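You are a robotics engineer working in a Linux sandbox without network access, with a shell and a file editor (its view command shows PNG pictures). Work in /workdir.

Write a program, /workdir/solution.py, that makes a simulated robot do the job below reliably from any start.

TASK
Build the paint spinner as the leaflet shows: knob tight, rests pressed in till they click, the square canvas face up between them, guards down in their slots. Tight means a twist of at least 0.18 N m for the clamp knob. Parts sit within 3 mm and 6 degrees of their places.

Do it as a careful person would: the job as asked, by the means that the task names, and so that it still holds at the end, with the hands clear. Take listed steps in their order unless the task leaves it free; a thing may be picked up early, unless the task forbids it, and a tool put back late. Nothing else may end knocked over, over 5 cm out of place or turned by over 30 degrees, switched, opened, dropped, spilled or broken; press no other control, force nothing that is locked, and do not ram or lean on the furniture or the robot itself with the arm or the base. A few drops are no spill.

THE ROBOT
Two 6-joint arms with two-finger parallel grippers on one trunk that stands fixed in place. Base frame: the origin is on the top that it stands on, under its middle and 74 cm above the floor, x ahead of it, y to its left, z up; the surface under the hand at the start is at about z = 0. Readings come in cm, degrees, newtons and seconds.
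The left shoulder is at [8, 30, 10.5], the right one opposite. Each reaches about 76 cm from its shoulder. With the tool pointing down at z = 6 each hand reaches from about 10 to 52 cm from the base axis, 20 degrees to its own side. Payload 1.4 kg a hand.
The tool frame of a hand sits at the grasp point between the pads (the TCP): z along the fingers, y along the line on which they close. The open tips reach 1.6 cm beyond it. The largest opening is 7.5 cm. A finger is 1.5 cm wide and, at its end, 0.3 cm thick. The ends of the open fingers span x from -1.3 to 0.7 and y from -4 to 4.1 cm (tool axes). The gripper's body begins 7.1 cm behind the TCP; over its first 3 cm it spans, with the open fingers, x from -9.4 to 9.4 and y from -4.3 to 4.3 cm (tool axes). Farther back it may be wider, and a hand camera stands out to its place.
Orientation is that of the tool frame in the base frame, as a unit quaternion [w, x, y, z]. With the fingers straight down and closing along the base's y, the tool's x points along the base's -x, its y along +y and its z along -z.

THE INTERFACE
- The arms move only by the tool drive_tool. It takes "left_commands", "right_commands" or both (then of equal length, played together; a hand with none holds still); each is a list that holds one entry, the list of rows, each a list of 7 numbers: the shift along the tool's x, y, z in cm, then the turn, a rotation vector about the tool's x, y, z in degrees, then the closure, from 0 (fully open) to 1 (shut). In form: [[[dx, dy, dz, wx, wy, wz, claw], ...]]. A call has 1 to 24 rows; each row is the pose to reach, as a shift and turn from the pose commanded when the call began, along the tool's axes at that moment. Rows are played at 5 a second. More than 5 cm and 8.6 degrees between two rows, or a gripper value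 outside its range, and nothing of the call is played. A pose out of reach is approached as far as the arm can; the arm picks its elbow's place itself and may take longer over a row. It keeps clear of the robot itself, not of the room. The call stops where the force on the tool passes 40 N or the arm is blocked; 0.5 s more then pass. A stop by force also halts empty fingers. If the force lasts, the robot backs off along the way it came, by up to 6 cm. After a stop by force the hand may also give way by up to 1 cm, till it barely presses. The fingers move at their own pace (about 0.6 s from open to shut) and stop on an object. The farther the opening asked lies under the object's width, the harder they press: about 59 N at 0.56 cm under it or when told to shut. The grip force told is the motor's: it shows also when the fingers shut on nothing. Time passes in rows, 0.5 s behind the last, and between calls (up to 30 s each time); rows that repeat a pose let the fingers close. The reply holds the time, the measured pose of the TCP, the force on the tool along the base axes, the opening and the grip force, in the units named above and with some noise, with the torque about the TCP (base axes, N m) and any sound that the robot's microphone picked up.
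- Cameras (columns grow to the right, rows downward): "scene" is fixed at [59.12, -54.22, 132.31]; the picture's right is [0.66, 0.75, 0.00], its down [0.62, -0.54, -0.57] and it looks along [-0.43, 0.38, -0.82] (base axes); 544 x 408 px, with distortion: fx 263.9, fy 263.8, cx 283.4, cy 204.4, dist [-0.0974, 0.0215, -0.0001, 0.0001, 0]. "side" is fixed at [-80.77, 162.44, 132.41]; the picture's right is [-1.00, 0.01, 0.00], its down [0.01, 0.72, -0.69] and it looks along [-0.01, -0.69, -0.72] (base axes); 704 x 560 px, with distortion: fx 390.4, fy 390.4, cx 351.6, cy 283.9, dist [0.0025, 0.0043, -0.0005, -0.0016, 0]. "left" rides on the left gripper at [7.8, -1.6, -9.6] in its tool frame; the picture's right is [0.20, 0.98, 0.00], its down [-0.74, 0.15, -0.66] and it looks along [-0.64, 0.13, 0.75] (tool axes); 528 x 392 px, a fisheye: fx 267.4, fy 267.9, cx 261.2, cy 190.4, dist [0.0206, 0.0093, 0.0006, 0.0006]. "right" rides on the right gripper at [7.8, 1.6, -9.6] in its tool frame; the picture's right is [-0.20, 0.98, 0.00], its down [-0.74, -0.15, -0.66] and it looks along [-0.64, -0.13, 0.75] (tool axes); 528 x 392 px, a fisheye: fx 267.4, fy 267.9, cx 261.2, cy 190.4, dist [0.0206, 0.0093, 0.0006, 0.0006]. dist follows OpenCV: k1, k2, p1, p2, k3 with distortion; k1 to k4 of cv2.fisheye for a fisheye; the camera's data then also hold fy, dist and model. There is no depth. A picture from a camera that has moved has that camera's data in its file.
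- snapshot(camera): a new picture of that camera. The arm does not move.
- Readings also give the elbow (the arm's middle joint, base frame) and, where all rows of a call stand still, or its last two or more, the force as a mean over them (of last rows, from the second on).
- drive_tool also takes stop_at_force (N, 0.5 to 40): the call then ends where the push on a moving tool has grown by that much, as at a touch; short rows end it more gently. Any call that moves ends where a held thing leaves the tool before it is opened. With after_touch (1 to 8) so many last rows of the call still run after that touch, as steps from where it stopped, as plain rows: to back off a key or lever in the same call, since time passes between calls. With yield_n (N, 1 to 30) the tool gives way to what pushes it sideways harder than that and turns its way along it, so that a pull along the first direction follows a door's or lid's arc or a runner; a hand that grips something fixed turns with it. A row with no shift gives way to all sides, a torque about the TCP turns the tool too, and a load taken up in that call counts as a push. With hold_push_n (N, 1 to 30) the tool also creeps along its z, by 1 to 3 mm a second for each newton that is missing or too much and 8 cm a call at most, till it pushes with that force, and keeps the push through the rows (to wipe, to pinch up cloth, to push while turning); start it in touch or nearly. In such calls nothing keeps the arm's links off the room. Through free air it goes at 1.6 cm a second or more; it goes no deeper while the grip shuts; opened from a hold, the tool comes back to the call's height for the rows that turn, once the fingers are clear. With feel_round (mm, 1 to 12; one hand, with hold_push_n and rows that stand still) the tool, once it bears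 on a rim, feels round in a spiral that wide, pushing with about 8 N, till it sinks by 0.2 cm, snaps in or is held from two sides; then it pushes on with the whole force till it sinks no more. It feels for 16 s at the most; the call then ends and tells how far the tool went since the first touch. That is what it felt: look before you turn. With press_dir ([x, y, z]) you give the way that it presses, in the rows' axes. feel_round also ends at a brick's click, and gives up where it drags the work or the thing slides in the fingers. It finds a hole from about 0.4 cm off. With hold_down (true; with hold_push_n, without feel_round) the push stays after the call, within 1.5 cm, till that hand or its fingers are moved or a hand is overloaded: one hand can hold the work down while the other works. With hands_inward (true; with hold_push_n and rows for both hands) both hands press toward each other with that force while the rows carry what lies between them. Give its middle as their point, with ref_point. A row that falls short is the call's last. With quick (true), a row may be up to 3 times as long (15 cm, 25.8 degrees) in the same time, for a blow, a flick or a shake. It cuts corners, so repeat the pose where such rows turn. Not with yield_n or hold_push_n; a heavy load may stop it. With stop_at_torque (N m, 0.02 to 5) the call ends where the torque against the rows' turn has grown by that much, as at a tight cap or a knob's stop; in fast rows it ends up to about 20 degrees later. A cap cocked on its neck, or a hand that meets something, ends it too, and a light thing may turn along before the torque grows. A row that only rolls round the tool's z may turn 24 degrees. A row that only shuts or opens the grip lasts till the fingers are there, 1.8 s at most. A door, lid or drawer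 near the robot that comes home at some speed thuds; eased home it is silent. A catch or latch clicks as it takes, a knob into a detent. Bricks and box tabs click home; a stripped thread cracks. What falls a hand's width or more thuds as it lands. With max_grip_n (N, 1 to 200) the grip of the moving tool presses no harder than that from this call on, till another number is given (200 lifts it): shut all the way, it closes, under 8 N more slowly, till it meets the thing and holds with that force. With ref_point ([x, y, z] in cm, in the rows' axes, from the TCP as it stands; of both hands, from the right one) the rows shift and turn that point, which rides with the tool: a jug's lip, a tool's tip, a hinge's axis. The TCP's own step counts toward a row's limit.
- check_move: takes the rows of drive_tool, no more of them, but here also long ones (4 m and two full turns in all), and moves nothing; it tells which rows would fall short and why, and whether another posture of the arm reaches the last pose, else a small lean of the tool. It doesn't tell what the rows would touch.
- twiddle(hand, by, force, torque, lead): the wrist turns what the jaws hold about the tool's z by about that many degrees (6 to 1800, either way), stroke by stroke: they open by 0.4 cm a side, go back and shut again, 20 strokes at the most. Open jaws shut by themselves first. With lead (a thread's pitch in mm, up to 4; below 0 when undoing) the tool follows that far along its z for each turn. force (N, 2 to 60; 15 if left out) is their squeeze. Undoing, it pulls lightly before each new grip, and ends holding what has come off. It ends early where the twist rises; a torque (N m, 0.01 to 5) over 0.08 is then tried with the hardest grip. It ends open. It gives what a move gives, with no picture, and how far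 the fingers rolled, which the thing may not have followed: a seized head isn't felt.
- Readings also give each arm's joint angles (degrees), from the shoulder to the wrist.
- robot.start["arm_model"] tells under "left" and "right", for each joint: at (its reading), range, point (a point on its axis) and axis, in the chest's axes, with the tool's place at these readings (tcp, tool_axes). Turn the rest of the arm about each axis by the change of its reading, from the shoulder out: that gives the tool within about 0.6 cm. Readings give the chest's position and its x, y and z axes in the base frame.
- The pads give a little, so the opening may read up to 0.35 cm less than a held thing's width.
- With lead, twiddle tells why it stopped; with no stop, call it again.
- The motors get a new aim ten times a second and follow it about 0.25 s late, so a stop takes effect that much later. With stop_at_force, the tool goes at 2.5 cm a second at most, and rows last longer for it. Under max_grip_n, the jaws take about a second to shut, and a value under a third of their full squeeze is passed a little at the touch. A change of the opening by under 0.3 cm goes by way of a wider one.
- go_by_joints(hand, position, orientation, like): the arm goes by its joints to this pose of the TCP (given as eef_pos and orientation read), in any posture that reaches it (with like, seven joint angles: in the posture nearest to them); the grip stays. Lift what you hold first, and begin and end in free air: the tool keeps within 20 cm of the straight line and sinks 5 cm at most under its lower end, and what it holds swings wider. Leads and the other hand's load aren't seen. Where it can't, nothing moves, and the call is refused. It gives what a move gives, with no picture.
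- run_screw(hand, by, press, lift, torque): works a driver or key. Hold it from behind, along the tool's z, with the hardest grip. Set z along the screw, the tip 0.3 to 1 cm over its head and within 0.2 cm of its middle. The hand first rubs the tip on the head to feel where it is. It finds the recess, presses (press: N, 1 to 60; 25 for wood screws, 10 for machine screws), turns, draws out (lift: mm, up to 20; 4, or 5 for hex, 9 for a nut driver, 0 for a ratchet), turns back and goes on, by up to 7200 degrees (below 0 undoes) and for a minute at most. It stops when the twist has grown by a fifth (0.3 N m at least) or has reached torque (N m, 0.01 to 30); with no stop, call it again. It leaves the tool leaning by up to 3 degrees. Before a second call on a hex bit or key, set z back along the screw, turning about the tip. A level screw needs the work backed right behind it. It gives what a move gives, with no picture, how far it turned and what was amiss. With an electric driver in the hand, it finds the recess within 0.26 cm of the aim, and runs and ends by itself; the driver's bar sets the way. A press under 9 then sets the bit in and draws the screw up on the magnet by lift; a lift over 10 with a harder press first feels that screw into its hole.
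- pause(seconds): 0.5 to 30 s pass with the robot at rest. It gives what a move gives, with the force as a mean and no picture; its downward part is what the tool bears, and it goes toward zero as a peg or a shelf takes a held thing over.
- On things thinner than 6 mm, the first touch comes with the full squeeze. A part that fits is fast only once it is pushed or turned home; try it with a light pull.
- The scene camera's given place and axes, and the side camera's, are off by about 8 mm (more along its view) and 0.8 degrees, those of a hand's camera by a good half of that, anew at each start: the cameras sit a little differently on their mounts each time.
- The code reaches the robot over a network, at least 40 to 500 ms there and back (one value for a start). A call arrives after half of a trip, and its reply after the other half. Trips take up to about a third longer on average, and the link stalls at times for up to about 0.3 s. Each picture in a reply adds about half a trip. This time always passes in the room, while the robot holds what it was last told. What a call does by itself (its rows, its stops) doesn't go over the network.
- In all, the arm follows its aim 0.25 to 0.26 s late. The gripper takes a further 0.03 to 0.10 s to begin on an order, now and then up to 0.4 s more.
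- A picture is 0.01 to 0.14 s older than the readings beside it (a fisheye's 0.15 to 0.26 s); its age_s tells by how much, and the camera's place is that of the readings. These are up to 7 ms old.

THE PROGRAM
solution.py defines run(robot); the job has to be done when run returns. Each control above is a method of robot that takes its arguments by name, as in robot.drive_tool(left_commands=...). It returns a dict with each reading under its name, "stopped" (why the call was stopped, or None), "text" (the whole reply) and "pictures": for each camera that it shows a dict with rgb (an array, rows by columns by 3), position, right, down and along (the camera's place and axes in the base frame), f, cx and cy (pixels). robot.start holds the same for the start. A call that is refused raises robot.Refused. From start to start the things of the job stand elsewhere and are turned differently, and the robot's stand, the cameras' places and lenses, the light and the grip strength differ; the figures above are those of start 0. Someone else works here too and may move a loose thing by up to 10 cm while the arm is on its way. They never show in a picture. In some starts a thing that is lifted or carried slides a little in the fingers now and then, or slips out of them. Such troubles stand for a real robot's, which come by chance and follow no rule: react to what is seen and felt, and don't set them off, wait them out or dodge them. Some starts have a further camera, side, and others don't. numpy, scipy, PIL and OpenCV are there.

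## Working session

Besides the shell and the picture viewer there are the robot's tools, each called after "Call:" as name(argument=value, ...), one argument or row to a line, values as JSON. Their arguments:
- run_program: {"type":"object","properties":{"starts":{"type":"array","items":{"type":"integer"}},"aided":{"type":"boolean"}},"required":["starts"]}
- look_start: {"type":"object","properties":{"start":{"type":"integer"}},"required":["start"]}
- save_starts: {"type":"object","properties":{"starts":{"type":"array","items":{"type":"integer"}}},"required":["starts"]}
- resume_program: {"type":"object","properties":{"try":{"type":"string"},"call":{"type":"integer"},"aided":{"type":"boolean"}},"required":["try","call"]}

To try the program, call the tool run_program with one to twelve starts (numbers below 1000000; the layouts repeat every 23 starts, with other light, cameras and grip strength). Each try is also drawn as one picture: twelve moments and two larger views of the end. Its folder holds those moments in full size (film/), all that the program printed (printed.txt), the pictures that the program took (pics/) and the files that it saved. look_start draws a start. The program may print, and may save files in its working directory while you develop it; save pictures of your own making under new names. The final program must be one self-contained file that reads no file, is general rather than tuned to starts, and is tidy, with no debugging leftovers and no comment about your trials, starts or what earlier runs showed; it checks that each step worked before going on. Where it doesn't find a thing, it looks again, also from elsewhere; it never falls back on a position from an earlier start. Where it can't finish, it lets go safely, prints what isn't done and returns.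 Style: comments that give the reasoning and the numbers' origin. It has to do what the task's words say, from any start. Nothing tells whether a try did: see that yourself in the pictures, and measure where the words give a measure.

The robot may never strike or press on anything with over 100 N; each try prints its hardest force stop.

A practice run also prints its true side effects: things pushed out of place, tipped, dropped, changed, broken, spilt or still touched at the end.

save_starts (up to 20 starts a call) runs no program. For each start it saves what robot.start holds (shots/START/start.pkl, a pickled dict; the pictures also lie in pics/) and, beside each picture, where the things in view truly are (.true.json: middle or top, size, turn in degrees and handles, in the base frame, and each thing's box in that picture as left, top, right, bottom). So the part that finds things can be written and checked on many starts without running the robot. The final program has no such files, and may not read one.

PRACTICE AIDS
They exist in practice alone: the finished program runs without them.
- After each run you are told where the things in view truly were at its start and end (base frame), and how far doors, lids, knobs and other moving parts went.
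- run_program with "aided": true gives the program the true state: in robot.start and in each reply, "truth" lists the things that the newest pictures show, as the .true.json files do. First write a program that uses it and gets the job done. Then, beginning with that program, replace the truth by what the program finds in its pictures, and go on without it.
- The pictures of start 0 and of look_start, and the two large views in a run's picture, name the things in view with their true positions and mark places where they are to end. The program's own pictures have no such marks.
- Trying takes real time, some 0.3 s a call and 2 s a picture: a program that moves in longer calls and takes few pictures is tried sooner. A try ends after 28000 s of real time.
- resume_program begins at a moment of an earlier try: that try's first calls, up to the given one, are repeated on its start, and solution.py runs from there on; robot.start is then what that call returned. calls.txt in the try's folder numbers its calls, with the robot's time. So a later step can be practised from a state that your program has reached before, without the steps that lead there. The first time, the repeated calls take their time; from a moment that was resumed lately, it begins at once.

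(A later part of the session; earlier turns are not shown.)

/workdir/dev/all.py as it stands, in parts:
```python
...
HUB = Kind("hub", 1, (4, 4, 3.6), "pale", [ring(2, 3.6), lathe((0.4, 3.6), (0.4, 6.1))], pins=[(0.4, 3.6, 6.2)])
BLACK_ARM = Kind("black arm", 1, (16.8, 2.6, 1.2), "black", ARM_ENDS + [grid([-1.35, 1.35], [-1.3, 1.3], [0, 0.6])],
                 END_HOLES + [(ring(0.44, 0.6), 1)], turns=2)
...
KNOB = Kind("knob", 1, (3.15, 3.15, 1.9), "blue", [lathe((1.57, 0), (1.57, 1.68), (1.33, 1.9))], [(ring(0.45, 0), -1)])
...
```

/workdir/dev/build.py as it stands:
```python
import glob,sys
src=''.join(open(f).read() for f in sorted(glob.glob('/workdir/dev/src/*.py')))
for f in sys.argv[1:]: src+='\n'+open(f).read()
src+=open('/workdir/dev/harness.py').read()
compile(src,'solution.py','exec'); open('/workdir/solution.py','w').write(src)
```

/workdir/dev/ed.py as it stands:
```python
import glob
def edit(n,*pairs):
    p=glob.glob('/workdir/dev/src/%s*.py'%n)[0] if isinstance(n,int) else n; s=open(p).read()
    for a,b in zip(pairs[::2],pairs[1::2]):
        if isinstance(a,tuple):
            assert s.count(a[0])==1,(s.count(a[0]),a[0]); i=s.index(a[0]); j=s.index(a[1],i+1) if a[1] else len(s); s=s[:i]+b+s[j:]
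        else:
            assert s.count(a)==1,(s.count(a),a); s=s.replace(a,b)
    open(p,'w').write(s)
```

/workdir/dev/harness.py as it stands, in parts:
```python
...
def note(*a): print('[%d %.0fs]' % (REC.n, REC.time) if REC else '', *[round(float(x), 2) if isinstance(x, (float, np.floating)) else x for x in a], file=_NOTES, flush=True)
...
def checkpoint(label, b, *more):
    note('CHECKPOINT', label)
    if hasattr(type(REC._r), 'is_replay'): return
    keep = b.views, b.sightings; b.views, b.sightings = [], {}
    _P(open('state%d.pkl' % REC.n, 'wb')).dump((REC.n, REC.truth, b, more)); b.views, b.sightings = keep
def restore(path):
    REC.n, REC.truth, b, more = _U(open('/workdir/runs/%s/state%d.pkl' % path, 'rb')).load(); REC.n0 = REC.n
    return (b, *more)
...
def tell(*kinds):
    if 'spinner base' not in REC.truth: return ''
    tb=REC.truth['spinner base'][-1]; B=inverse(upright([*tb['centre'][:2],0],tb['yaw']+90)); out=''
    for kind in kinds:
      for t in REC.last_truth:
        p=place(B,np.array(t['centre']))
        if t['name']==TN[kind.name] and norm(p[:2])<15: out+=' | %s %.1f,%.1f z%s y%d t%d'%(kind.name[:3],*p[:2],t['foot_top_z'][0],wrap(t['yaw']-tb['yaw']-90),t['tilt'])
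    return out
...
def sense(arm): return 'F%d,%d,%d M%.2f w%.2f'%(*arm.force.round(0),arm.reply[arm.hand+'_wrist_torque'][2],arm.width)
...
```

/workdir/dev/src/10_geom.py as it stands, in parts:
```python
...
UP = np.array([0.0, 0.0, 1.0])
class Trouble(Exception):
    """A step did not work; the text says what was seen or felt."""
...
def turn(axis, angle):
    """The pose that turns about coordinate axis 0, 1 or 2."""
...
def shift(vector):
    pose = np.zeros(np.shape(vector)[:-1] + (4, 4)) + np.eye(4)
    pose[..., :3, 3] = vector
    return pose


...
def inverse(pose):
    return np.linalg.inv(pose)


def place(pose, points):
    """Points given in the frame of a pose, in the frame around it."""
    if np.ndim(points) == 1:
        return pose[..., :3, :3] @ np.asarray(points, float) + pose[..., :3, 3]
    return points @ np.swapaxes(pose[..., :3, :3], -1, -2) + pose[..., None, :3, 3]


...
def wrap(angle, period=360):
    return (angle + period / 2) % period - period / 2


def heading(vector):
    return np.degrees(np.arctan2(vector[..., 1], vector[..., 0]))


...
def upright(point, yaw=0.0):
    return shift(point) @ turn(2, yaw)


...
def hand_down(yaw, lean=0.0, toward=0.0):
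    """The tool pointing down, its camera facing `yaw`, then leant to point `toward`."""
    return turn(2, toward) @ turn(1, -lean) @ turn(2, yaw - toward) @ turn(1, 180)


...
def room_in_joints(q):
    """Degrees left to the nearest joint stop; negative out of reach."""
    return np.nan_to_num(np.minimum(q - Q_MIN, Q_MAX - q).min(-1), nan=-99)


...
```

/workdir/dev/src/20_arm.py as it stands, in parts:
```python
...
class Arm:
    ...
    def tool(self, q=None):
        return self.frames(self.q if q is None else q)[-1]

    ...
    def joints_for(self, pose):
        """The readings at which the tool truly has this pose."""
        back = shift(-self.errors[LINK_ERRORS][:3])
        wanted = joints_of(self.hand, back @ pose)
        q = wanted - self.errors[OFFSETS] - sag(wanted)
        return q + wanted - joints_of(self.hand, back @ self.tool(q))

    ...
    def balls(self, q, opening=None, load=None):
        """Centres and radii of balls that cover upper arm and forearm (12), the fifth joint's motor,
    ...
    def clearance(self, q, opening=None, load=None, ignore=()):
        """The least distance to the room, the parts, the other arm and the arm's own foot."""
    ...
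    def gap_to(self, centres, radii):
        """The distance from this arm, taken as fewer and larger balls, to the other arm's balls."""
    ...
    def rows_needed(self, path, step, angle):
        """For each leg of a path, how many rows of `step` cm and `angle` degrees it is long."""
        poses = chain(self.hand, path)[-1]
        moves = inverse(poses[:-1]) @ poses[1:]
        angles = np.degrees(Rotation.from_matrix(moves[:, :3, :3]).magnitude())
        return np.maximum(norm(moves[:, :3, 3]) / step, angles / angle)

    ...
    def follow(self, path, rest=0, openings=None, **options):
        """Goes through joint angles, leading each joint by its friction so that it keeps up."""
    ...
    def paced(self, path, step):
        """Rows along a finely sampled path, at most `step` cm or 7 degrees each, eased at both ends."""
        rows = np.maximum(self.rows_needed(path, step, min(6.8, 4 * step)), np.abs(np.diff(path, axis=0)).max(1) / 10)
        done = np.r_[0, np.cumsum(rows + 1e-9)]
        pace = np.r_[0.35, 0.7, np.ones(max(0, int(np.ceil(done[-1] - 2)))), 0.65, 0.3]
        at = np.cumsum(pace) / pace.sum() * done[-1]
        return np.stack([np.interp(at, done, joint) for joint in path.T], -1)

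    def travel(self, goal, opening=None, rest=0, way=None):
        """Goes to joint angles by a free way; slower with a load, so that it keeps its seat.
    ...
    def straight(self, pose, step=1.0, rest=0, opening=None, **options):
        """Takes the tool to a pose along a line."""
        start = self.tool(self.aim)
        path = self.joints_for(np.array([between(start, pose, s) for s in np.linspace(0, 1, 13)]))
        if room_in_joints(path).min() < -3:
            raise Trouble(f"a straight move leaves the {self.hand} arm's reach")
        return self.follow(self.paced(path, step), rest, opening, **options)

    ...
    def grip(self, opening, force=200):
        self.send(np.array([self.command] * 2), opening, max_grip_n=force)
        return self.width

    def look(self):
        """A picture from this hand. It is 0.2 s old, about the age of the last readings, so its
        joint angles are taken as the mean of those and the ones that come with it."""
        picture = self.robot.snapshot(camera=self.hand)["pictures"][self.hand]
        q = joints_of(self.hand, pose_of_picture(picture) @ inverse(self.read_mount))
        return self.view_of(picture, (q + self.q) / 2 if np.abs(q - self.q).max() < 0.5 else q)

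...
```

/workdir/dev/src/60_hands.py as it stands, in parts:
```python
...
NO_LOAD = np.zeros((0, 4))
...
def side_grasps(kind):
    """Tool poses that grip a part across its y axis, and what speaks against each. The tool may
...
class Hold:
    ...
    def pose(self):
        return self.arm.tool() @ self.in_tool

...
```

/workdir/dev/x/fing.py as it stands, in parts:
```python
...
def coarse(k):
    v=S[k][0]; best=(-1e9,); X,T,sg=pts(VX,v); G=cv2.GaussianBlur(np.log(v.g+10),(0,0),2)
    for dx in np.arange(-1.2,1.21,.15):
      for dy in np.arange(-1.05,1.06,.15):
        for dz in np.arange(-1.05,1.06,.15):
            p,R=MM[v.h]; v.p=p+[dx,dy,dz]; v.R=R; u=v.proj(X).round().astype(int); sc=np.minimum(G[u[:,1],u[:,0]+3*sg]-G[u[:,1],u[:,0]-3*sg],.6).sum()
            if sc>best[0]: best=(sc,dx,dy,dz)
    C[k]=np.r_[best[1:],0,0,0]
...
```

```bash
cd /workdir; grep -v -e anchor -e CHECK runs/014_start7/notes.txt | tail -n +11 | cut -c1-150 | sed 's/ [0-9]*s\]/]/'
```

```text
[97] == bearing 125 right 0.0 [ 0.1   0.   -0.99] 4.8
[99] sight bearing 0.94 [0.12 0.06 0.07]
[101] sight bearing 0.9 [ 0.07 -0.08  0.04]
[102] gripped 2.44 [0.01 0.   0.03 0.   0.05 0.  ]
[110] held bearing 0.61 [-0.07 -0.    0.05 -0.68  0.78  0.  ]
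[110] seen (-1.82 -0.18 7.36 t0.9 y15.1)  | bea -1.9,-0.1 z7.4 y-31 t1
[113] held bearing 0.62 [-0.01  0.02  0.03 -0.17  0.21  0.  ]
[113] seen (-0.63 -0.00 6.25 t0.5 y14.9)  | bea -0.7,0.0 z6.3 y-31 t1
[117] in (0.30 0.14 5.37 t0.6 y15.1) F-4,-1,-1 M0.00 w2.44  | bea 0.2,0.1 z5.4 y-31 t1
[118] down to 4.8 (0.02 0.17 4.86 t0.5 y15.2) F4,1,0 M0.01 w2.44  | bea 0.0,0.0 z4.8 y-31 t1
[120] down to 2.5 (0.02 0.12 2.57 t0.4 y15.2) F0,0,1 M0.01 w2.44  | bea 0.0,0.0 z2.6 y-31 t1
[122] down to 2.0 (0.00 0.10 2.39 t0.4 y15.2) F-1,0,7 M0.01 w2.44  | bea 0.0,0.0 z2.5 y-31 t0
[124] eased (0.06 0.04 2.63 t0.4 y15.0) F-2,0,-1 M-0.01 w2.44
[128] set 0.54 (0.01 -0.03 2.53 t0.3 y15.0)  | bea 0.0,0.0 z2.5 y-31 t0
[128] == spacer 126 right 0.0 [ 0.1   0.   -0.99] 3.95
[130] sight spacer 0.96 [ 0.07 -0.21 -0.06]
[133] sight spacer 0.93 [-0.02  0.15  0.12]
[134] gripped 1.68 [ 0.   -0.    0.17  0.    0.12 -0.  ]
[141] held spacer 0.7 [-0.05  0.02  0.07 -0.11  1.38  0.  ]
[141] seen (-1.79 -0.20 7.41 t0.9 y15.0)  | spa -1.8,-0.1 z7.5 y-130 t1
[147] held spacer 0.7 [-0.    0.01  0.    0.24 -0.28  0.  ]
[147] seen (-0.58 -0.00 5.93 t0.7 y15.2)  | spa -0.6,0.0 z6.0 y-130 t2
[150] in (0.37 0.05 5.37 t0.3 y14.9) F-3,-1,-1 M0.01 w1.68  | spa 0.3,0.1 z5.5 y-130 t1
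[151] down to 4.8 (0.30 0.02 5.28 t0.7 y14.8) F3,2,8 M-0.01 w1.68  | spa 0.3,0.1 z5.4 y-130 t2
[153] down to 3.3 (0.17 -0.03 4.03 t0.5 y14.9) F1,1,17 M0.00 w1.62  | spa 0.1,0.1 z4.2 y-137 t14
[155] down to 2.8 (0.07 -0.07 3.26 t0.2 y14.9) F-1,1,10 M0.03 w1.62  | spa 0.0,0.0 z3.6 y-142 t6
[157] eased (0.11 -0.04 3.39 t0.3 y14.9) F-3,0,-5 M-0.03 w1.62
[161] set 0.44 (0.17 -0.03 3.23 t4.8 y14.8)  | spa 0.0,0.0 z3.3 y-142 t0
[161] == bearing 124 right 0.16 [ 0.1   0.   -0.99] 4.8
[165] sight bearing 0.99 [-0.07 -0.    0.09]
[168] sight bearing 0.98 [-0.08 -0.02  0.09]
[169] gripped 2.48 [ 0.08 -0.    0.12 -0.   -0.24  0.  ]
[179] held bearing 0.84 [-0.03  0.01  0.01 -0.38  0.15  0.  ]
[179] seen (-1.76 -0.18 7.20 t0.4 y15.3)  | bea 0.0,0.0 z2.5 y-31 t0 | bea -1.8,-0.1 z7.2 y137 t1
[186] held bearing 0.8 [ 0.03 -0.01 -0.02  0.19 -0.53 -0.  ]
[186] seen (-0.75 -0.02 6.15 t0.5 y15.1)  | bea 0.0,0.0 z2.5 y-31 t0 | bea -0.8,0.0 z6.2 y137 t1
[188] in (0.23 -0.00 5.23 t0.2 y14.8) F-4,-1,0 M-0.04 w2.48  | bea 0.0,0.0 z2.5 y-31 t0 | bea 0.1,0.1 z5.3 y137 t0
[189] down to 4.8 (0.06 0.02 4.73 t0.2 y15.0) F3,1,0 M0.00 w2.48  | bea 0.0,0.0 z2.5 y-31 t0 | bea 0.0,0.0 z4.7 y137 t0
[191] down to 4.7 (0.02 0.06 4.66 t0.1 y15.0) F4,1,2 M-0.02 w2.48  | bea 0.0,0.0 z2.5 y-31 t0 | bea -0.1,0.0 z4.7 y137 t0
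[193] down to 4.2 (0.01 0.04 4.55 t0.3 y15.0) F2,0,10 M0.02 w2.48  | bea 0.0,0.0 z2.5 y-31 t0 | bea -0.1,0.0 z4.7 y137 t0
[195] eased (0.03 0.06 4.87 t0.4 y15.1) F-3,-1,-1 M0.00 w2.48
[199] set 0.76 (-0.00 -0.05 4.68 t0.4 y15.1)  | bea 0.0,0.0 z2.5 y-31 t0 | bea 0.0,0.0 z4.7 y137 t0
[199] == hub 114 right 0.07 [ 0.1   0.   -0.99] 6.2
[201] sight hub 0.4 [ 0.08 -0.12  0.17]
[203] sight hub 0.39 [ 0.28 -0.14 -0.27]
[205] sight hub 0.45 [ 0.08  0.   -0.09]
[206] gripped 3.93 [ 0.05 -0.   -0.07  0.   -0.37  0.  ]
[213] held hub 0.37 [ 0.18 -0.03  0.29  0.36 -4.74 -0.  ]
[213] seen (-1.47 -0.23 7.55 t5.1 y15.2)  | hub -2.1,-0.3 z7.7 y128 t1
[216] held hub 0.38 [-0.22  0.05  0.09  0.26  1.44 -0.  ]
[216] seen (-0.80 0.04 6.31 t1.3 y15.0)  | hub -0.9,0.1 z6.3 y128 t5
[220] in (0.33 0.08 5.29 t0.4 y14.9) F-4,-1,-2 M-0.01 w3.93  | hub 0.1,0.2 z5.4 y128 t4
[221] down to 4.8 (0.26 0.05 4.78 t0.7 y14.9) F5,1,0 M-0.01 w3.93  | hub 0.0,0.2 z4.8 y128 t3
[223] down to 2.5 (0.20 0.11 2.69 t0.7 y15.0) F1,0,5 M0.00 w3.93  | hub 0.0,0.2 z2.8 y128 t3
[225] down to 2.0 (0.15 0.03 2.53 t0.7 y14.9) F3,0,15 M-0.02 w3.93  | hub -0.1,0.1 z2.9 y128 t1
[227] eased (0.10 0.09 2.85 t0.8 y15.0) F-3,-1,-2 M0.01 w3.93
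[231] set 0.82 (-0.07 0.03 2.73 t0.4 y15.1)  | hub -0.1,0.1 z2.9 y127 t0
[239] inspect black arm 110 0.7 [22.64  7.21  0.6 ] 0.01
[239] == black arm 110 right 0.05 [ 0.1   0.   -0.99] 4.8
[241] sight black arm 0.74 [-0.01 -0.01  0.11]
[243] sight black arm 0.69 [-0.   -0.03  0.01]
[244] gripped 2.54 [-0.07  0.   -0.08  0.   -0.19  0.  ]
[253] held black arm 0.68 [-0.02  0.01  0.23  0.67 -0.14  0.2 ]
[253] seen (-0.84 0.78 10.75 t0.3 y-29.7)  | bla -0.9,0.8 z10.7 y-30 t1
[258] held black arm 0.72 [ 0.05 -0.02 -0.04  0.34 -0.27  0.14]
[258] seen (-0.34 0.25 9.80 t0.5 y-29.8)  | bla -0.4,0.3 z9.8 y-30 t1
[262] in (0.00 -0.14 8.82 t0.3 y-30.3) F0,0,1 M-0.04 w2.54  | bla 0.0,0.1 z8.9 y-31 t0
[263] down to 8.4 (-0.04 -0.01 8.35 t0.3 y-30.1) F4,1,1 M0.00 w2.54  | bla -0.1,0.1 z8.3 y-31 t0
[265] down to 6.5 (-0.09 0.06 6.41 t0.4 y-30.1) F3,0,2 M0.04 w2.54  | bla -0.1,0.1 z6.4 y-31 t0
[267] down to 6.0 (-0.09 0.05 6.28 t0.6 y-30.2) F4,-1,12 M0.03 w2.54  | bla -0.1,0.1 z6.4 y-31 t1
[269] eased (-0.10 0.07 6.48 t0.4 y-30.1) F-4,-1,-2 M0.01 w2.54
[273] set 0.78 (-0.08 -0.00 6.39 t1.1 y-30.5)  | bla -0.1,0.1 z6.5 y-31 t0
[273] == orange arm 109 right 0.05 [ 0.1   0.   -0.99] 4.8
[276] sight orange arm 0.92 [0.22 0.04 0.17]
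[279] sight orange arm 0.93 [ 0.04 -0.02  0.08]
[280] gripped 2.54 [ 0.04 -0.    0.15 -0.    0.06 -0.  ]
[287] held orange arm 0.93 [ 0.04  0.01 -0.26 -0.2  -5.72 -0.2 ]
[287] seen (-0.79 -0.92 9.90 t5.9 y59.2)  | ora -0.9,-1.0 z9.0 y-121 t6
[290] held orange arm 0.95 [-0.03  0.    0.    0.1   0.06 -0.01]
[290] seen (-0.21 -0.27 9.27 t0.5 y59.5)  | ora -0.2,-0.3 z9.3 y-121 t1
[292] in (0.06 0.14 8.28 t0.5 y59.3) F0,0,1 M-0.02 w2.54  | ora 0.0,0.1 z8.3 y-121 t1
[293] down to 7.8 (0.08 -0.05 7.84 t0.4 y59.3) F3,2,1 M-0.06 w2.54  | ora 0.0,0.1 z7.7 y-121 t1
[295] down to 6.5 (-0.06 -0.11 6.91 t0.8 y59.3) F4,3,10 M-0.07 w2.54  | ora -0.2,0.0 z6.9 y-121 t1
[297] down to 6.0 (-0.03 -0.10 6.70 t0.8 y59.4) F1,3,14 M-0.01 w2.54  | ora -0.1,0.1 z6.7 y-121 t3
[299] eased (0.00 -0.09 7.06 t0.7 y59.5) F-4,-2,-2 M0.00 w2.54
[303] set 0.89 (-0.09 -0.07 6.45 t1.1 y59.8)  | ora -0.1,0.0 z6.5 y-121 t0
[303] == knob 122 right 0.01 [ 0.1   0.   -0.99] 5.35
[306] sight knob 0.9 [-0.07 -0.08  0.1 ]
[308] sight knob 0.88 [-0.11  0.07  0.12]
[309] gripped 3.1 [-0.18 -0.    0.02  0.   -0.11  0.  ]
[317] held knob 0.83 [ 0.15  0.    0.11 -0.08 -0.52  0.  ]
[317] seen (-1.67 -0.18 11.07 t0.4 y14.9)  | kno -1.8,-0.1 z11.0 y126 t1
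[321] held knob 0.74 [-0.02 -0.01  0.01 -0.43 -0.14  0.  ]
[321] seen (-0.76 0.00 9.82 t0.3 y15.2)  | kno -0.8,0.0 z9.7 y126 t1
[323] in (0.13 0.03 8.85 t0.4 y15.0) F-4,-1,-1 M-0.03 w3.10  | kno 0.0,0.1 z8.8 y126 t1
[324] down to 8.4 (-0.04 0.04 8.48 t0.1 y15.1) F3,1,4 M-0.04 w3.10  | kno -0.1,0.1 z8.4 y126 t1
[325] real 756 cpu 94 {'drive_tool': 524, 'snapshot': 127}
```

```bash
cd /workdir
for s in 5 10 14; do echo "--- $s"; grep -v -e anchor -e CHECK runs/014_start$s/notes.txt | tail -n +11 | cut -c1-130 | sed 's/ [0-9]*s\]/]/' | grep -e '\] in ' -e '\] set' -e '==' -e LOST -e text -e 'hub' ; done; tail -3 runs/014_start7/calls.txt; ls runs/014_start7
```

```text
--- 5
[80] == bearing 126 right 0.0 [ 0.1   0.   -0.99] 4.8
[107] in (0.22 0.18 5.30 t0.5 y45.0) F-3,-2,0 M-0.03 w2.42  | bea 0.2,0.2 z5.4 y59 t0
[118] set 0.55 (-0.04 -0.04 2.46 t0.5 y45.1)  | bea 0.0,0.0 z2.5 y59 t0
[144] == spacer 150 right 0.08 [ 0.21  0.   -0.98] 3.95
[181] in (0.29 0.19 5.46 t0.0 y44.8) F-4,-3,-2 M-0.03 w1.68  | spa 0.1,0.3 z5.7 y139 t0
[192] set 0.28 (0.19 0.17 3.35 t2.1 y45.3)  | spa 0.0,0.0 z3.3 y139 t0
[192] == bearing 125 right 0.0 [ 0.1   0.   -0.99] 4.8
[222] in (0.26 0.19 5.56 t0.1 y45.0) F-5,-4,-2 M-0.03 w2.42  | bea 0.2,0.3 z5.6 y120 t0 | bea 0.0,0.0 z2.5 y59 t0
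[233] set 0.74 (0.01 0.03 4.68 t1.0 y45.0)  | bea 0.0,0.1 z4.7 y120 t0 | bea 0.0,0.0 z2.5 y59 t0
[233] == hub 119 right 0.09 [ 0.21  0.   -0.98] 6.2
[235] sight hub 0.51 [0.02 0.06 0.19]
[237] sight hub 0.39 [-0.05 -0.09  0.11]
[247] held hub 0.39 [-0.41  0.03  0.17  0.75  1.54  0.  ]
[247] seen (-1.77 -1.21 7.21 t1.6 y45.3)  | hub -1.4,-0.8 z7.0 y-94 t0
[254] held hub 0.38 [ 0.01  0.01  0.04 -0.01 -0.63 -0.  ]
[254] seen (-0.68 -0.38 6.57 t1.0 y45.2)  | hub -0.4,-0.1 z6.2 y-94 t2
[258] in (-0.25 -0.15 5.17 t1.6 y45.0) F-4,-5,-2 M0.00 w3.92  | hub 0.1,0.2 z5.0 y-94 t1
[259] down to 4.8 (-0.28 -0.17 4.61 t1.4 y45.0) F4,4,0 M-0.01 w3.92  | hub 0.1,0.2 z4.3 y-94 t1
[261] down to 2.5 (-0.35 -0.20 2.95 t0.8 y44.9) F1,1,12 M0.00 w3.92  | hub 0.1,0.2 z2.9 y-94 t1
[263] down to 2.0 (-0.32 -0.19 2.80 t0.6 y44.9) F-1,0,19 M0.01 w3.92  | hub 0.1,0.2 z2.9 y-94 t1
[269] set 0.79 (0.06 0.08 2.85 t0.4 y45.1)  | hub 0.1,0.2 z2.9 y-94 t0
[277] == black arm 115 left 4.69 [-0.1   0.   -0.99] 4.8
[280] text: left hand out of reach, approached as far as the arm can: row 4 (row 4: the arm would meet the robot's body; shor
--- 10
[89] == bearing 126 right 0.09 [ 0.21  0.   -0.98] 4.8
[115] in (0.18 0.19 5.30 t0.6 y45.3) F-3,-2,0 M-0.01 w2.48  | bea 0.1,0.2 z5.3 y-76 t0
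[126] set 0.64 (-0.01 -0.01 2.48 t0.9 y45.5)  | bea 0.0,0.0 z2.5 y-76 t0
[143] == spacer 142 right 0.51 [ 0.21  0.   -0.98] 3.95
[176] in (0.13 0.11 5.55 t0.5 y44.7) F-2,-2,0 M-0.05 w1.66  | spa 0.1,0.2 z5.6 y-57 t1
[187] set 0.37 (0.09 0.03 3.09 t2.4 y45.2)  | spa 0.0,0.0 z3.3 y-57 t0
[195] == bearing 127 right 0.17 [ 0.21  0.   -0.98] 4.8
[200] LOST the bearing is no longer where it was
[210] == bearing 151 right 0.17 [ 0.21  0.   -0.98] 4.8
[214] LOST the bearing is no longer where it was
[223] == bearing 152 right 0.18 [ 0.21  0.   -0.98] 4.8
[230] LOST the bearing is no longer where it was
[240] == bearing 153 right 0.21 [ 0.21  0.   -0.98] 4.8
[246] LOST the bearing is no longer where it was
[262] in (0.17 0.00 5.19 t0.5 y44.8) F-5,-4,-1 M-0.02 w4.79  | bea 0.0,0.0 z2.5 y-76 t0
[273] set 0.08 (-0.26 0.04 3.84 t0.3 y44.9)  | bea 0.0,0.0 z2.5 y-76 t0
[273] == hub 120 right 0.35 [ 0.31  0.   -0.95] 6.2
[275] sight hub 0.46 [0.11 0.27 0.06]
[278] sight hub 0.49 [-0.32 -0.15  0.28]
[280] sight hub 0.46 [-0.07 -0.01  0.07]
[288] held hub 0.47 [-0.45  0.08  0.14 -0.42  1.77 -0.  ]
[288] seen (-1.83 -1.34 7.59 t1.8 y44.8)  | hub -1.3,-0.9 z7.3 y-65 t0
[293] held hub 0.51 [ 0.4  -0.04 -0.2   0.23 -0.87 -0.  ]
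[293] seen (-0.11 -0.20 5.80 t1.0 y45.1)  | hub 0.0,-0.1 z5.6 y-65 t2
[296] in (0.35 0.14 5.34 t0.4 y44.7) F-4,-4,-2 M0.01 w3.91  | hub 0.5,0.3 z5.3 y-65 t1
[297] down to 4.8 (-0.01 -0.06 4.75 t0.5 y44.8) F4,4,0 M0.00 w3.91  | hub 0.2,0.0 z4.6 y-65 t1
[299] down to 2.5 (-0.13 -0.17 2.80 t0.8 y44.8) F1,1,7 M-0.03 w3.91  | hub 0.1,0.0 z2.8 y-65 t0
[301] down to 2.0 (-0.13 -0.16 2.70 t0.5 y44.8) F0,0,13 M0.00 w3.91  | hub 0.1,0.0 z2.8 y-65 t1
[307] set 0.72 (0.07 -0.02 2.69 t0.9 y45.3)  | hub 0.1,0.0 z2.8 y-65 t0
[314] == black arm 116 right 0.82 [ 0.41  0.   -0.91] 4.8
[340] in (0.26 -0.01 8.83 t0.7 y-0.3) F-1,0,1 M-0.01 w2.52  | bla 0.3,0.0 z8.8 y-180 t1
[351] set 0.8 (0.08 0.02 6.38 t0.3 y-0.8)  | bla 0.1,0.0 z6.4 y179 t0
[351] == orange arm 115 right 0.82 [ 0.41  0.   -0.91] 4.8
[374] in (0.36 0.41 8.39 t1.0 y88.8) F4,2,8 M0.05 w2.52  | ora 0.4,0.5 z8.3 y-91 t1
[385] set 0.15 (0.33 -0.20 7.00 t1.4 y88.8)  | ora 0.2,0.5 z2.3 y-90 t45
[385] == knob 125 right 0.39 [ 0.31  0.   -0.95] 5.35
[417] in (0.29 0.42 9.16 t1.3 y74.9) F-4,-4,7 M0.02 w3.08  | kno 0.4,0.5 z9.2 y176 t2
--- 14
[92] == bearing 123 right 0.04 [ 0.1   0.   -0.99] 4.8
[113] in (0.21 -0.16 5.16 t0.5 y-0.2) F-4,0,0 M0.01 w2.42  | bea 0.1,0.0 z5.2 y136 t1
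[124] set 0.45 (-0.05 -0.00 2.49 t0.7 y0.1)  | bea 0.0,0.0 z2.5 y136 t0
[133] == spacer 127 right 0.0 [ 0.1   0.   -0.99] 3.95
[160] in (0.02 0.00 5.34 t0.7 y-0.0) F-4,0,0 M-0.06 w1.62  | spa 0.1,0.1 z5.3 y-70 t1
[171] set 0.37 (0.18 -0.04 3.08 t4.9 y-0.5)  | spa 0.0,-0.1 z3.3 y-70 t0
[171] == bearing 125 right 0.0 [ 0.1   0.   -0.99] 4.8
[198] in (0.25 -0.08 5.36 t0.4 y-0.1) F-4,0,-1 M-0.05 w2.45  | bea 0.0,0.0 z2.5 y136 t0 | bea 0.2,0.0 z5.4 y165 t0
[209] set 0.59 (-0.03 0.01 4.70 t0.5 y0.1)  | bea 0.0,0.0 z2.5 y136 t0 | bea 0.0,0.0 z4.7 y165 t0
[209] == hub 117 right 0.3 [ 0.31  0.   -0.95] 6.2
[211] sight hub 0.05 [ 0.06 -0.01  0.01]
[211] LOST the hub is no longer where it was
<run_path>.Lost: the hub is no longer where it was
    note('LOST',str(e)[:60]); arm.load=NO_LOAD; b.lose(th,[th.middle,arm.tool()[:3,3]]); arm.straight(shift(6*UP)@arm.tool(),1,0)
323 656.7 s drive_tool
324 658.5 s drive_tool
325 658.6 s snapshot
calls.txt
film
film.png
log.pkl
notes.txt
pics
printed.txt
solution.py
state116.pkl
state128.pkl
state149.pkl
state161.pkl
state187.pkl
state199.pkl
state219.pkl
state231.pkl
state261.pkl
state273.pkl
state291.pkl
state303.pkl
state322.pkl
state325.pkl
state97.pkl
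```

```bash
cd /workdir && cat > dev/x/e9.py <<'E'
def run(robot):
    b,top,cross,h=restore(('014_start7',325)); arm=h.arm; arm.load=NO_LOAD
    axis=shift(h.pose[:3,3]*[1,1,0]); T=arm.tool(); press=.3
    for stroke in range(8):
        A=np.arange(-250,251,5.); Q=arm.joints_for(axis@turn(2,A)@inverse(axis)@T); ok=(room_in_joints(Q)>3)&(arm.clearance(Q,4.4,NO_LOAD,['hub','orange','black'])>.5)
        lab=ndimage.label(ok)[0]; A=A[lab==lab[50]]; a0=min(A.max(),A.min()+150) if stroke else 0; a1=max(A.min(),a0-150); note('stroke',a0,a1)
        if stroke:
            arm.straight(T,.5); arm.grip(4.4)
            arm.follow(arm.paced(arm.joints_for(axis@turn(2,np.linspace(0,a0,30))@inverse(axis)@T),2),2); arm.grip(0,40)
            note(' regrip',arm.tool()[2,3],arm.width,tell(KNOB,BLACK_ARM,HUB))
        st=arm.follow(arm.paced(arm.joints_for(shift(-press*UP)@axis@turn(2,np.linspace(a0,a1,30))@inverse(axis)@T),2),2,stop_at_torque=.3)
        note(' turned',arm.tool()[2,3],sense(arm),tell(KNOB,BLACK_ARM,HUB))
        got=wrap(heading(arm.tool()[:3,0])-heading(T[:3,0]))
        T=shift((arm.tool()[2,3]+.1-T[2,3])*UP)@axis@turn(2,got)@inverse(axis)@T
        if st: break
    arm.look(); arm.other.look()
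E
python3 dev/build.py dev/x/e9.py
```

```text
(no output)
```

Call:
resume_program(
  try="014_start7",
  call=325,
  aided=true,
)

```text
start 7: the program ran to its end; ended at 789 s after 53 calls; force stops 0; side effects: spin knob is still touched; picture: runs/015_start7/film.png
truly, at the start (base frame, cm): spinner base middle [39.6, -20.1, 3.8], turned -87.0 degrees; ball bearing middle [20.0, -15.6, 0.4], turned 5.0 degrees; brass spacer middle [28.2, -41.2, 1.9], turned -172.0 degrees; spinner hub middle [12.5, -42.0, 3.1], turned 99.0 degrees; black spinner arm middle [22.2, 7.3, 0.6], turned 62.0 degrees; orange spinner arm middle [10.9, -12.7, 0.6], turned -118.0 degrees; square canvas middle [45.4, -48.7, 4.2], turned -103.0 degrees; splash guard middle [44.3, 14.6, 7.5], turned 1.0 degrees; splash guard middle [44.4, 10.6, 7.5], turned 1.0 degrees; splash guard middle [44.5, 6.6, 7.5], turned 1.0 degrees; splash guard middle [44.5, 2.6, 7.5], turned 1.0 degrees; clamp knob middle [33.6, -53.8, 2.2], turned 79.0 degrees; canvas rest middle [22.7, -45.8, 2.2], turned 79.0 degrees; canvas rest middle [21.6, -51.5, 2.2], turned 79.0 degrees; canvas rest middle [27.3, -52.6, 2.2], turned 79.0 degrees; short divider middle [41.5, 28.8, 0.5], turned -90.0 degrees
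truly, at the end (base frame, cm): spinner base middle [39.6, -20.1, 3.8], turned -87.0 degrees; ball bearing middle [39.5, -20.1, 2.9], turned -33.0 degrees; spinner hub middle [39.4, -20.1, 6.0], turned -66.0 degrees; black spinner arm middle [39.4, -20.0, 7.1], turned 136.0 degrees; orange spinner arm middle [39.5, -20.0, 7.1], turned 46.0 degrees; square canvas middle [45.4, -48.7, 4.2], turned -103.0 degrees; splash guard middle [44.3, 14.6, 7.5], turned 1.0 degrees; splash guard middle [44.4, 10.6, 7.5], turned 1.0 degrees; splash guard middle [44.5, 6.6, 7.5], turned 1.0 degrees; splash guard middle [44.5, 2.6, 7.5], turned 1.0 degrees; clamp knob middle [39.4, -20.1, 9.2], turned 39.0 degrees; canvas rest middle [22.7, -45.8, 2.2], turned 79.0 degrees; canvas rest middle [28.4, -46.9, 2.2], turned 79.0 degrees; canvas rest middle [21.6, -51.5, 2.2], turned 79.0 degrees; canvas rest middle [27.3, -52.6, 2.2], turned 79.0 degrees; guard stand middle [44.4, 8.6, 2.0], turned -89.0 degrees
```

```bash
cd /workdir; d=$(ls -d runs/* | tail -1); echo $d; cut -c1-200 $d/notes.txt; ls $d $d/pics | tail -20
```

```text
runs/015_start7
[325 659s] stroke 0 -120.0
[327 664s]  turned 10.46 F2,0,6 M0.03 w3.10  | kno -0.1,0.0 z8.4 y5 t1 | bla -0.1,0.1 z6.4 y-34 t1 | hub -0.1,0.1 z2.9 y124 t1
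[327 664s] stroke 150.0 0.0
[332 675s]  regrip 10.51 3.1  | kno -0.1,0.2 z8.5 y5 t0 | bla 0.0,0.1 z6.5 y-34 t0 | hub 0.0,0.2 z3.0 y124 t0
[334 682s]  turned 10.41 F1,0,3 M0.05 w3.10  | kno -0.1,0.0 z8.4 y-145 t0 | bla -0.1,0.0 z6.5 y-153 t0 | hub -0.1,0.0 z2.9 y5 t0
[334 682s] stroke 150.0 0.0
[339 693s]  regrip 10.43 3.07  | kno -0.1,0.0 z8.4 y-145 t0 | bla -0.1,0.0 z6.5 y-153 t0 | hub -0.1,0.0 z2.9 y5 t0
[341 699s]  turned 10.37 F3,0,4 M0.03 w3.07  | kno -0.1,0.1 z8.3 y65 t0 | bla -0.1,0.1 z6.4 y155 t0 | hub -0.1,0.1 z2.9 y-47 t0
[341 699s] stroke 150.0 0.0
[346 711s]  regrip 10.38 3.1  | kno -0.1,0.0 z8.3 y65 t0 | bla -0.1,0.1 z6.5 y155 t0 | hub -0.1,0.1 z2.9 y-47 t0
[348 717s]  turned 10.31 F3,0,6 M0.04 w3.10  | kno -0.2,0.0 z8.3 y-85 t0 | bla -0.1,0.1 z6.5 y82 t0 | hub -0.2,0.0 z2.9 y-120 t0
[348 717s] stroke 150.0 0.0
[353 729s]  regrip 10.23 3.07  | kno -0.1,0.0 z8.3 y-85 t0 | bla -0.1,0.1 z6.4 y82 t0 | hub -0.1,0.0 z2.9 y-120 t0
[355 735s]  turned 10.21 F3,0,4 M0.04 w3.07  | kno -0.2,0.1 z8.3 y125 t1 | bla -0.1,0.0 z6.4 y-48 t0 | hub -0.1,0.0 z2.9 y110 t0
[355 735s] stroke 150.0 0.0
[360 746s]  regrip 10.24 3.07  | kno -0.1,0.0 z8.3 y125 t0 | bla -0.1,0.0 z6.4 y-48 t0 | hub -0.1,0.0 z2.9 y110 t0
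[362 753s]  turned 10.17 F2,0,5 M0.04 w3.07  | kno -0.2,0.0 z8.2 y-24 t1 | bla -0.2,0.0 z6.4 y-91 t1 | hub -0.1,0.0 z2.8 y67 t1
[362 753s] stroke 150.0 0.0
[367 764s]  regrip 10.12 3.07  | kno -0.1,0.0 z8.3 y-24 t0 | bla -0.1,0.0 z6.5 y-91 t0 | hub -0.1,0.0 z2.9 y67 t0
[369 771s]  turned 10.1 F3,0,4 M0.05 w3.07  | kno -0.1,0.1 z8.2 y-174 t0 | bla -0.1,0.1 z6.4 y178 t0 | hub -0.1,0.0 z2.9 y-24 t0
[369 771s] stroke 150.0 0.0
[374 782s]  regrip 10.07 3.07  | kno -0.1,0.0 z8.2 y-174 t0 | bla -0.1,0.1 z6.5 y178 t0 | hub -0.1,0.0 z2.9 y-24 t0
[376 789s]  turned 10.04 F3,0,5 M0.04 w3.07  | kno -0.2,0.0 z8.2 y36 t0 | bla -0.2,0.1 z6.4 y133 t0 | hub -0.2,0.0 z2.9 y-69 t0
[378 789s] real 192 cpu 1 {'drive_tool': 190, 'snapshot': 2}
runs/015_start7:
calls.txt
film
film.png
log.pkl
notes.txt
pics
printed.txt
solution.py

runs/015_start7/pics:
368_right.json
368_right.png
423_right.json
423_right.png
424_left.json
424_left.png
```

```bash
cd /workdir
cat > /tmp/a.py <<'E'
import sys; sys.path.insert(0,'dev')
from lib import *
for f in glob.glob('runs/01[01]*/log.pkl'):
    n,k,r=pickle.load(open(f,'rb'))[-1]
    if 'refused' in r: print(r['refused'][:200]); print(np.array(list(k.values())[0][0])[:3].round(1))
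E
python3 /tmp/a.py; python3 -c "
import cv2,numpy as np
cv2.imwrite('/workdir/dev/a.png',np.hstack([cv2.imread('/workdir/runs/015_start7/pics/%s.png'%n) for n in ('423_right','424_left')]))"
```

```text
row 1 steps farther than a row can; nothing moved
[[ 1.  -1.  -2.2  7.2 11.1  2.   0.2]
 [ 1.6 -0.9 -0.4 13.4 20.3  0.3  0.2]
 [ 2.5 -1.1  1.5 19.9 29.4 -1.5  0.2]]
row 17 steps farther than a row can; nothing moved
[[ 0.2  0.2  0.5  0.1  0.3  2.1  1. ]
 [ 0.1 -0.4  0.4  1.7  0.1  1.9  1. ]
 [ 0.3 -0.8  0.4  3.3  0.4  1.6  1. ]]
```

View /workdir/dev/a.png

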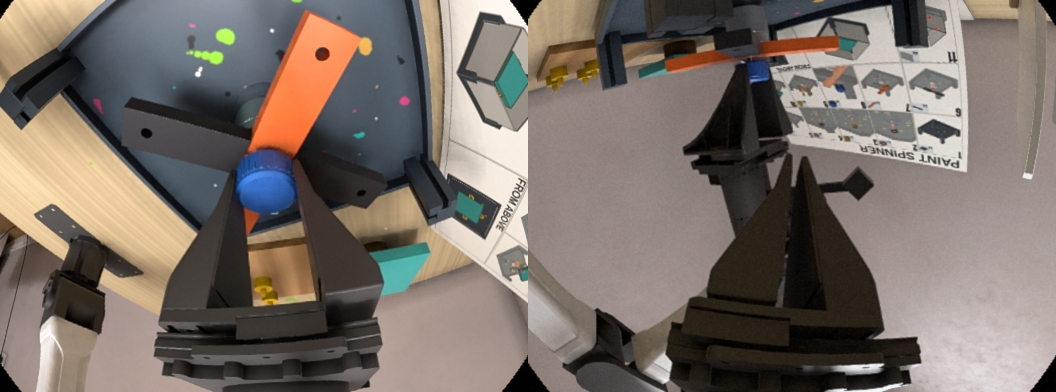

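```bash
cd /workdir && cat > /tmp/e.py <<'E'
import sys; sys.path.insert(0,'/workdir/dev')
from ed import edit
edit(20,"self.rows_needed(path, 4.7, 8.2) + 1e-9","self.rows_needed(path, 4.7, 8.2) / (3 if \"quick\" in options else 1) + 1e-9")
E
python3 /tmp/e.py; cat > dev/src/70_build.py <<'E'

# ---------------------------------------------------------------- building

# Heights of the parts' undersides in the finished spinner, and the stud's pitch, from pictures.
HUB_Z, ARM_Z, KNOB_Z = 2.85, 6.45, 7.65
PITCH = 0.125


class Builder(Hands):
    """The leaflet's steps."""

    def knob_stroke(self, arm, knob, holdings):
        """The longest clockwise turn of the knob that the arm can make with any of these grips, as tool poses."""
        tools = knob @ turn(2, np.arange(355, -180, -5))[None] @ holdings[:, None]
        q = arm.joints_for(tools)
        is_free = room_in_joints(q) > 3
        is_free[is_free] = arm.clearance(q[is_free], 4.4, NO_LOAD, ("hub", "black", "orange", "knob", "other arm")) > 0.7
        strokes = [(i, first, min(first + 34, run.stop)) for i, row in enumerate(is_free)
                   for (run,) in ndimage.find_objects(ndimage.label(row)[0]) for first in range(run.start, run.stop)]
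        i, first, last = max(strokes, key=lambda s: s[2] - s[1] - np.ptp(q[s[0], s[1]:s[2], :5], axis=0).sum() / 40
                             - np.abs(q[s[0], s[1]:s[2], 5]).max() / 40)
        return tools[i, first:last]

    def block_cross(self, arm, sweep):
        """The hub spins freely, so the free hand's shut fingers go down between two arms of the cross.
        It leans far out, to stay clear of the other arm in all the postures of `sweep`."""
        draw, count = self.rng.uniform, 4000
        around = draw(-180, 180, count)
        tips = place(self.base @ turn(2, around), [7, 0, ARM_Z - 0.1])
        inward = heading(self.base[:3, 3] - tips)
        tools = shift(tips) @ hand_down(draw(-180, 180, count), draw(30, 75, count), inward + draw(-50, 50, count)) @ shift(-1.5 * UP)
        series = np.stack([tools, tools @ shift(-2 * UP), tools @ shift(-5 * UP)], 1)
        q = arm.joints_for(series)
        good = np.flatnonzero(room_in_joints(q).min(1) > 3)[:400]
        gaps = arm.clearance(q[good], 0.1, ignore=["other arm"]).min(1)
        good, gaps = good[gaps > 0.6], gaps[gaps > 0.6]
        if not len(good):
            raise Trouble("the free hand cannot reach the cross")
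        own, own_radii = arm.balls(q[good][:, ::2], 0.1)
        apart = np.min([arm.other.gap_to(own, own_radii, posture) for posture in sweep], (0, 2))
        best = (np.minimum(gaps, 1.5) + np.minimum(apart, 3) - np.abs(q[good, 0] - arm.q).max(1) / 300).argmax()
        note('block', len(good), gaps[best], apart[best], q[good[best], 0])
        arm.travel(q[good[best], 2], 0.1)
        arm.straight(tools[good[best]], 1.2, 2)

    def tighten(self, hold):
        arm, knob = hold.arm, upright(hold.pose[:3, 3])
        axis = shift(knob[:3, 3])
        first = axis @ turn(2, -np.arange(0, 170, 5)) @ inverse(axis) @ arm.tool(arm.aim)
        first = first[np.minimum.accumulate(room_in_joints(arm.joints_for(first))) > 1.5]
        stroke = self.knob_stroke(arm, knob, side_grasps(KNOB)[0][12:21])
        note('stroke', len(first), len(stroke), stroke[0][:3, 2], arm.joints_for(stroke[[0, -1]]))
        self.block_cross(arm.other, arm.joints_for(np.vstack([first[::3], stroke[::3], stroke[-1:]])))
        arm.load, turned = NO_LOAD, 0
        for count in range(40):
            sunk = min(PITCH * turned / 360, 0.8)
            tools = shift(-sunk * UP) @ (stroke if count else first)
            if count:
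                back = arm.joints_for(tools[::-1])
                back = back[np.abs(back[:, 5] - arm.aim[5]).argmin():]
                rows = np.vstack([arm.aim, arm.aim, back[2::3], back[-1], back[-1], back[-1], back[-1]])
                arm.follow(rows, 0, np.r_[np.full(len(rows) - 1, 4.4), 0], quick=True, max_grip_n=15)
            press = shift(-(0.3 if count < 2 else 0.05) * UP)
            rows = arm.joints_for(press @ tools)
            is_tight = arm.follow(np.vstack([rows[1::3], rows[-1]]), 0, stop_at_torque=0.15, quick=True)
            turned += 5 * (len(tools) - 1)
            note(' turned', turned, arm.tool()[2, 3], sense(arm), tell(KNOB, BLACK_ARM, HUB))
            if is_tight or count > 18:
                break
E
cat > /tmp/e.py <<'E'
import sys; sys.path.insert(0,'/workdir/dev')
from ed import edit
edit(20,"def gap_to(self, centres, radii):","def gap_to(self, centres, radii, q=None):",
'''        if self.coarse[0] is not self.q:
            own, sizes = self.balls(self.q)''','''        q = self.q if q is None else q
        if self.coarse[0] is not q:
            own, sizes = self.balls(q)''',"self.coarse = self.q, own","self.coarse = q, own")
E
python3 /tmp/e.py; cat > dev/x/e9.py <<'E'
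def run(robot):
    b,top,cross,h=restore(('014_start7',325)); arm=h.arm; b.__class__=Builder
    b.tighten(h); axis=shift(b.base[:3,3])
    checkpoint('tight',b,h); arm.look(); arm.other.look()
E
python3 dev/build.py dev/x/e9.py
```

```text
(no output)
```

Call:
resume_program(
  try="014_start7",
  call=325,
  aided=true,
)

```text
start 7: the program ran to its end; ended at 829 s after 43 calls; force stops 0; side effects: spin knob is still touched; picture: runs/016_start7/film.png
truly, at the start (base frame, cm): spinner base middle [39.6, -20.1, 3.8], turned -87.0 degrees; ball bearing middle [20.0, -15.6, 0.4], turned 5.0 degrees; brass spacer middle [28.2, -41.2, 1.9], turned -172.0 degrees; spinner hub middle [12.5, -42.0, 3.1], turned 99.0 degrees; black spinner arm middle [22.2, 7.3, 0.6], turned 62.0 degrees; orange spinner arm middle [10.9, -12.7, 0.6], turned -118.0 degrees; square canvas middle [45.4, -48.7, 4.2], turned -103.0 degrees; splash guard middle [44.3, 14.6, 7.5], turned 1.0 degrees; splash guard middle [44.4, 10.6, 7.5], turned 1.0 degrees; splash guard middle [44.5, 6.6, 7.5], turned 1.0 degrees; splash guard middle [44.5, 2.6, 7.5], turned 1.0 degrees; clamp knob middle [33.6, -53.8, 2.2], turned 79.0 degrees; canvas rest middle [22.7, -45.8, 2.2], turned 79.0 degrees; canvas rest middle [21.6, -51.5, 2.2], turned 79.0 degrees; canvas rest middle [27.3, -52.6, 2.2], turned 79.0 degrees; short divider middle [41.5, 28.8, 0.5], turned -90.0 degrees
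truly, at the end (base frame, cm): spinner base middle [39.6, -20.1, 3.8], turned -87.0 degrees; ball bearing middle [39.6, -20.0, 2.9], turned -130.0 degrees; spinner hub middle [39.5, -19.9, 6.0], turned 146.0 degrees; black spinner arm middle [39.5, -20.1, 7.1], turned -47.0 degrees; orange spinner arm middle [39.5, -20.1, 7.1], turned -138.0 degrees; square canvas middle [45.4, -48.7, 4.2], turned -103.0 degrees; splash guard middle [44.3, 14.6, 7.5], turned 1.0 degrees; splash guard middle [44.4, 10.6, 7.5], turned 1.0 degrees; splash guard middle [44.5, 6.6, 7.5], turned 1.0 degrees; splash guard middle [44.5, 2.6, 7.5], turned 1.0 degrees; clamp knob middle [39.5, -19.9, 9.2], turned 122.0 degrees; canvas rest middle [22.7, -45.8, 2.2], turned 79.0 degrees; canvas rest middle [28.4, -46.9, 2.2], turned 79.0 degrees; canvas rest middle [21.6, -51.5, 2.2], turned 79.0 degrees; canvas rest middle [27.3, -52.6, 2.2], turned 79.0 degrees; guard stand middle [44.4, 8.6, 2.0], turned -89.0 degrees
```

```bash
cd /workdir; d=$(ls -d runs/* | tail -1); echo $d; cut -c1-200 $d/notes.txt
```

```text
runs/016_start7
[325 659s] stroke 25 34 [-0.01  0.1  -0.99] [[ 19.48  18.61  86.52  74.03  -7.47 -77.17]
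 [ 12.19  18.22  87.03  74.62   4.29  80.42]]
[325 659s] block 70 0.71 3.59 [-57.61  21.18 127.53 -43.09 -18.3  -69.42]
[328 668s]  turned 120 10.44 F2,0,8 M0.02 w3.10  | kno -0.2,0.0 z8.3 y8 t1 | bla -0.1,0.0 z6.4 y-32 t1 | hub -0.1,0.0 z2.8 y126 t1
[330 677s]  turned 285 10.4 F3,0,4 M0.03 w3.14  | kno -0.2,0.1 z8.3 y-157 t0 | bla -0.2,-0.1 z6.4 y-50 t0 | hub -0.2,0.0 z2.9 y61 t0
[332 686s]  turned 450 10.42 F2,1,2 M0.03 w3.10  | kno -0.1,0.1 z8.3 y38 t1 | bla -0.1,0.0 z6.4 y-50 t1 | hub -0.1,0.1 z2.8 y-96 t1
[334 695s]  turned 615 10.34 F3,0,0 M0.03 w3.14  | kno -0.1,0.1 z8.3 y-126 t1 | bla -0.1,0.0 z6.5 y-50 t1 | hub -0.1,0.1 z2.8 y106 t1
[336 703s]  turned 780 10.3 F4,0,1 M0.07 w3.14  | kno -0.1,0.1 z8.3 y69 t1 | bla -0.1,0.0 z6.4 y-50 t1 | hub -0.1,0.1 z2.9 y-57 t1
[338 711s]  turned 945 10.23 F4,0,2 M0.02 w3.14  | kno -0.1,0.1 z8.3 y-95 t0 | bla -0.1,0.0 z6.5 y-50 t0 | hub -0.1,0.1 z2.9 y143 t0
[340 720s]  turned 1110 10.21 F4,1,1 M0.01 w3.10  | kno -0.1,0.1 z8.3 y100 t1 | bla -0.1,0.0 z6.5 y-50 t1 | hub -0.1,0.1 z2.9 y-16 t1
[342 728s]  turned 1275 10.24 F1,-1,1 M0.07 w3.14  | kno -0.1,0.1 z8.3 y-64 t0 | bla -0.1,0.0 z6.5 y-50 t0 | hub -0.1,0.1 z2.9 y-139 t0
[344 737s]  turned 1440 10.08 F4,1,1 M0.01 w3.14  | kno -0.1,0.2 z8.3 y131 t1 | bla -0.1,0.0 z6.4 y-50 t1 | hub -0.1,0.1 z2.8 y62 t1
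[346 745s]  turned 1605 9.98 F3,1,0 M0.06 w3.14  | kno -0.1,0.2 z8.3 y-34 t1 | bla -0.1,0.0 z6.4 y-50 t1 | hub -0.1,0.1 z2.8 y-101 t1
[348 753s]  turned 1770 10.01 F3,1,3 M0.06 w3.14  | kno -0.1,0.1 z8.3 y160 t0 | bla -0.1,0.0 z6.5 y-50 t0 | hub -0.1,0.1 z2.9 y113 t0
[350 762s]  turned 1935 9.92 F2,2,3 M0.01 w3.14  | kno -0.1,0.1 z8.3 y-3 t0 | bla -0.1,0.0 z6.5 y-50 t0 | hub -0.1,0.1 z2.9 y-44 t0
[352 770s]  turned 2100 9.89 F4,1,2 M0.06 w3.14  | kno -0.1,0.1 z8.3 y-168 t0 | bla -0.1,0.0 z6.4 y-50 t0 | hub -0.1,0.1 z2.9 y165 t0
[354 779s]  turned 2265 9.74 F2,0,1 M0.06 w3.14  | kno -0.1,0.1 z8.3 y28 t1 | bla -0.1,0.0 z6.5 y-50 t1 | hub -0.1,0.1 z2.8 y3 t1
[356 787s]  turned 2430 9.69 F4,1,1 M0.04 w3.14  | kno -0.1,0.1 z8.3 y-137 t0 | bla -0.1,0.0 z6.4 y-50 t0 | hub -0.1,0.1 z2.9 y-158 t0
[358 795s]  turned 2595 9.73 F2,1,2 M0.04 w3.14  | kno -0.1,0.1 z8.3 y59 t0 | bla -0.1,0.0 z6.4 y-50 t0 | hub -0.1,0.1 z2.9 y46 t0
[360 803s]  turned 2760 9.75 F3,0,3 M0.02 w3.14  | kno -0.1,0.1 z8.3 y-106 t0 | bla -0.1,0.0 z6.4 y-50 t0 | hub -0.1,0.1 z2.9 y-108 t0
[362 812s]  turned 2925 9.77 F1,0,1 M0.04 w3.14  | kno -0.1,0.1 z8.3 y90 t1 | bla -0.1,0.0 z6.4 y-50 t0 | hub -0.1,0.1 z2.9 y97 t1
[364 820s]  turned 3090 9.76 F4,1,0 M0.01 w3.14  | kno -0.1,0.1 z8.3 y-75 t0 | bla -0.1,0.0 z6.4 y-50 t0 | hub -0.1,0.1 z2.9 y-62 t0
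[366 828s]  turned 3255 9.75 F3,1,3 M0.03 w3.10  | kno 0.0,0.2 z8.3 y120 t1 | bla -0.1,0.0 z6.4 y-49 t1 | hub -0.1,0.2 z2.9 y145 t1
[366 828s] CHECKPOINT tight
[368 828s] real 320 cpu 2 {'drive_tool': 316, 'snapshot': 2}
```

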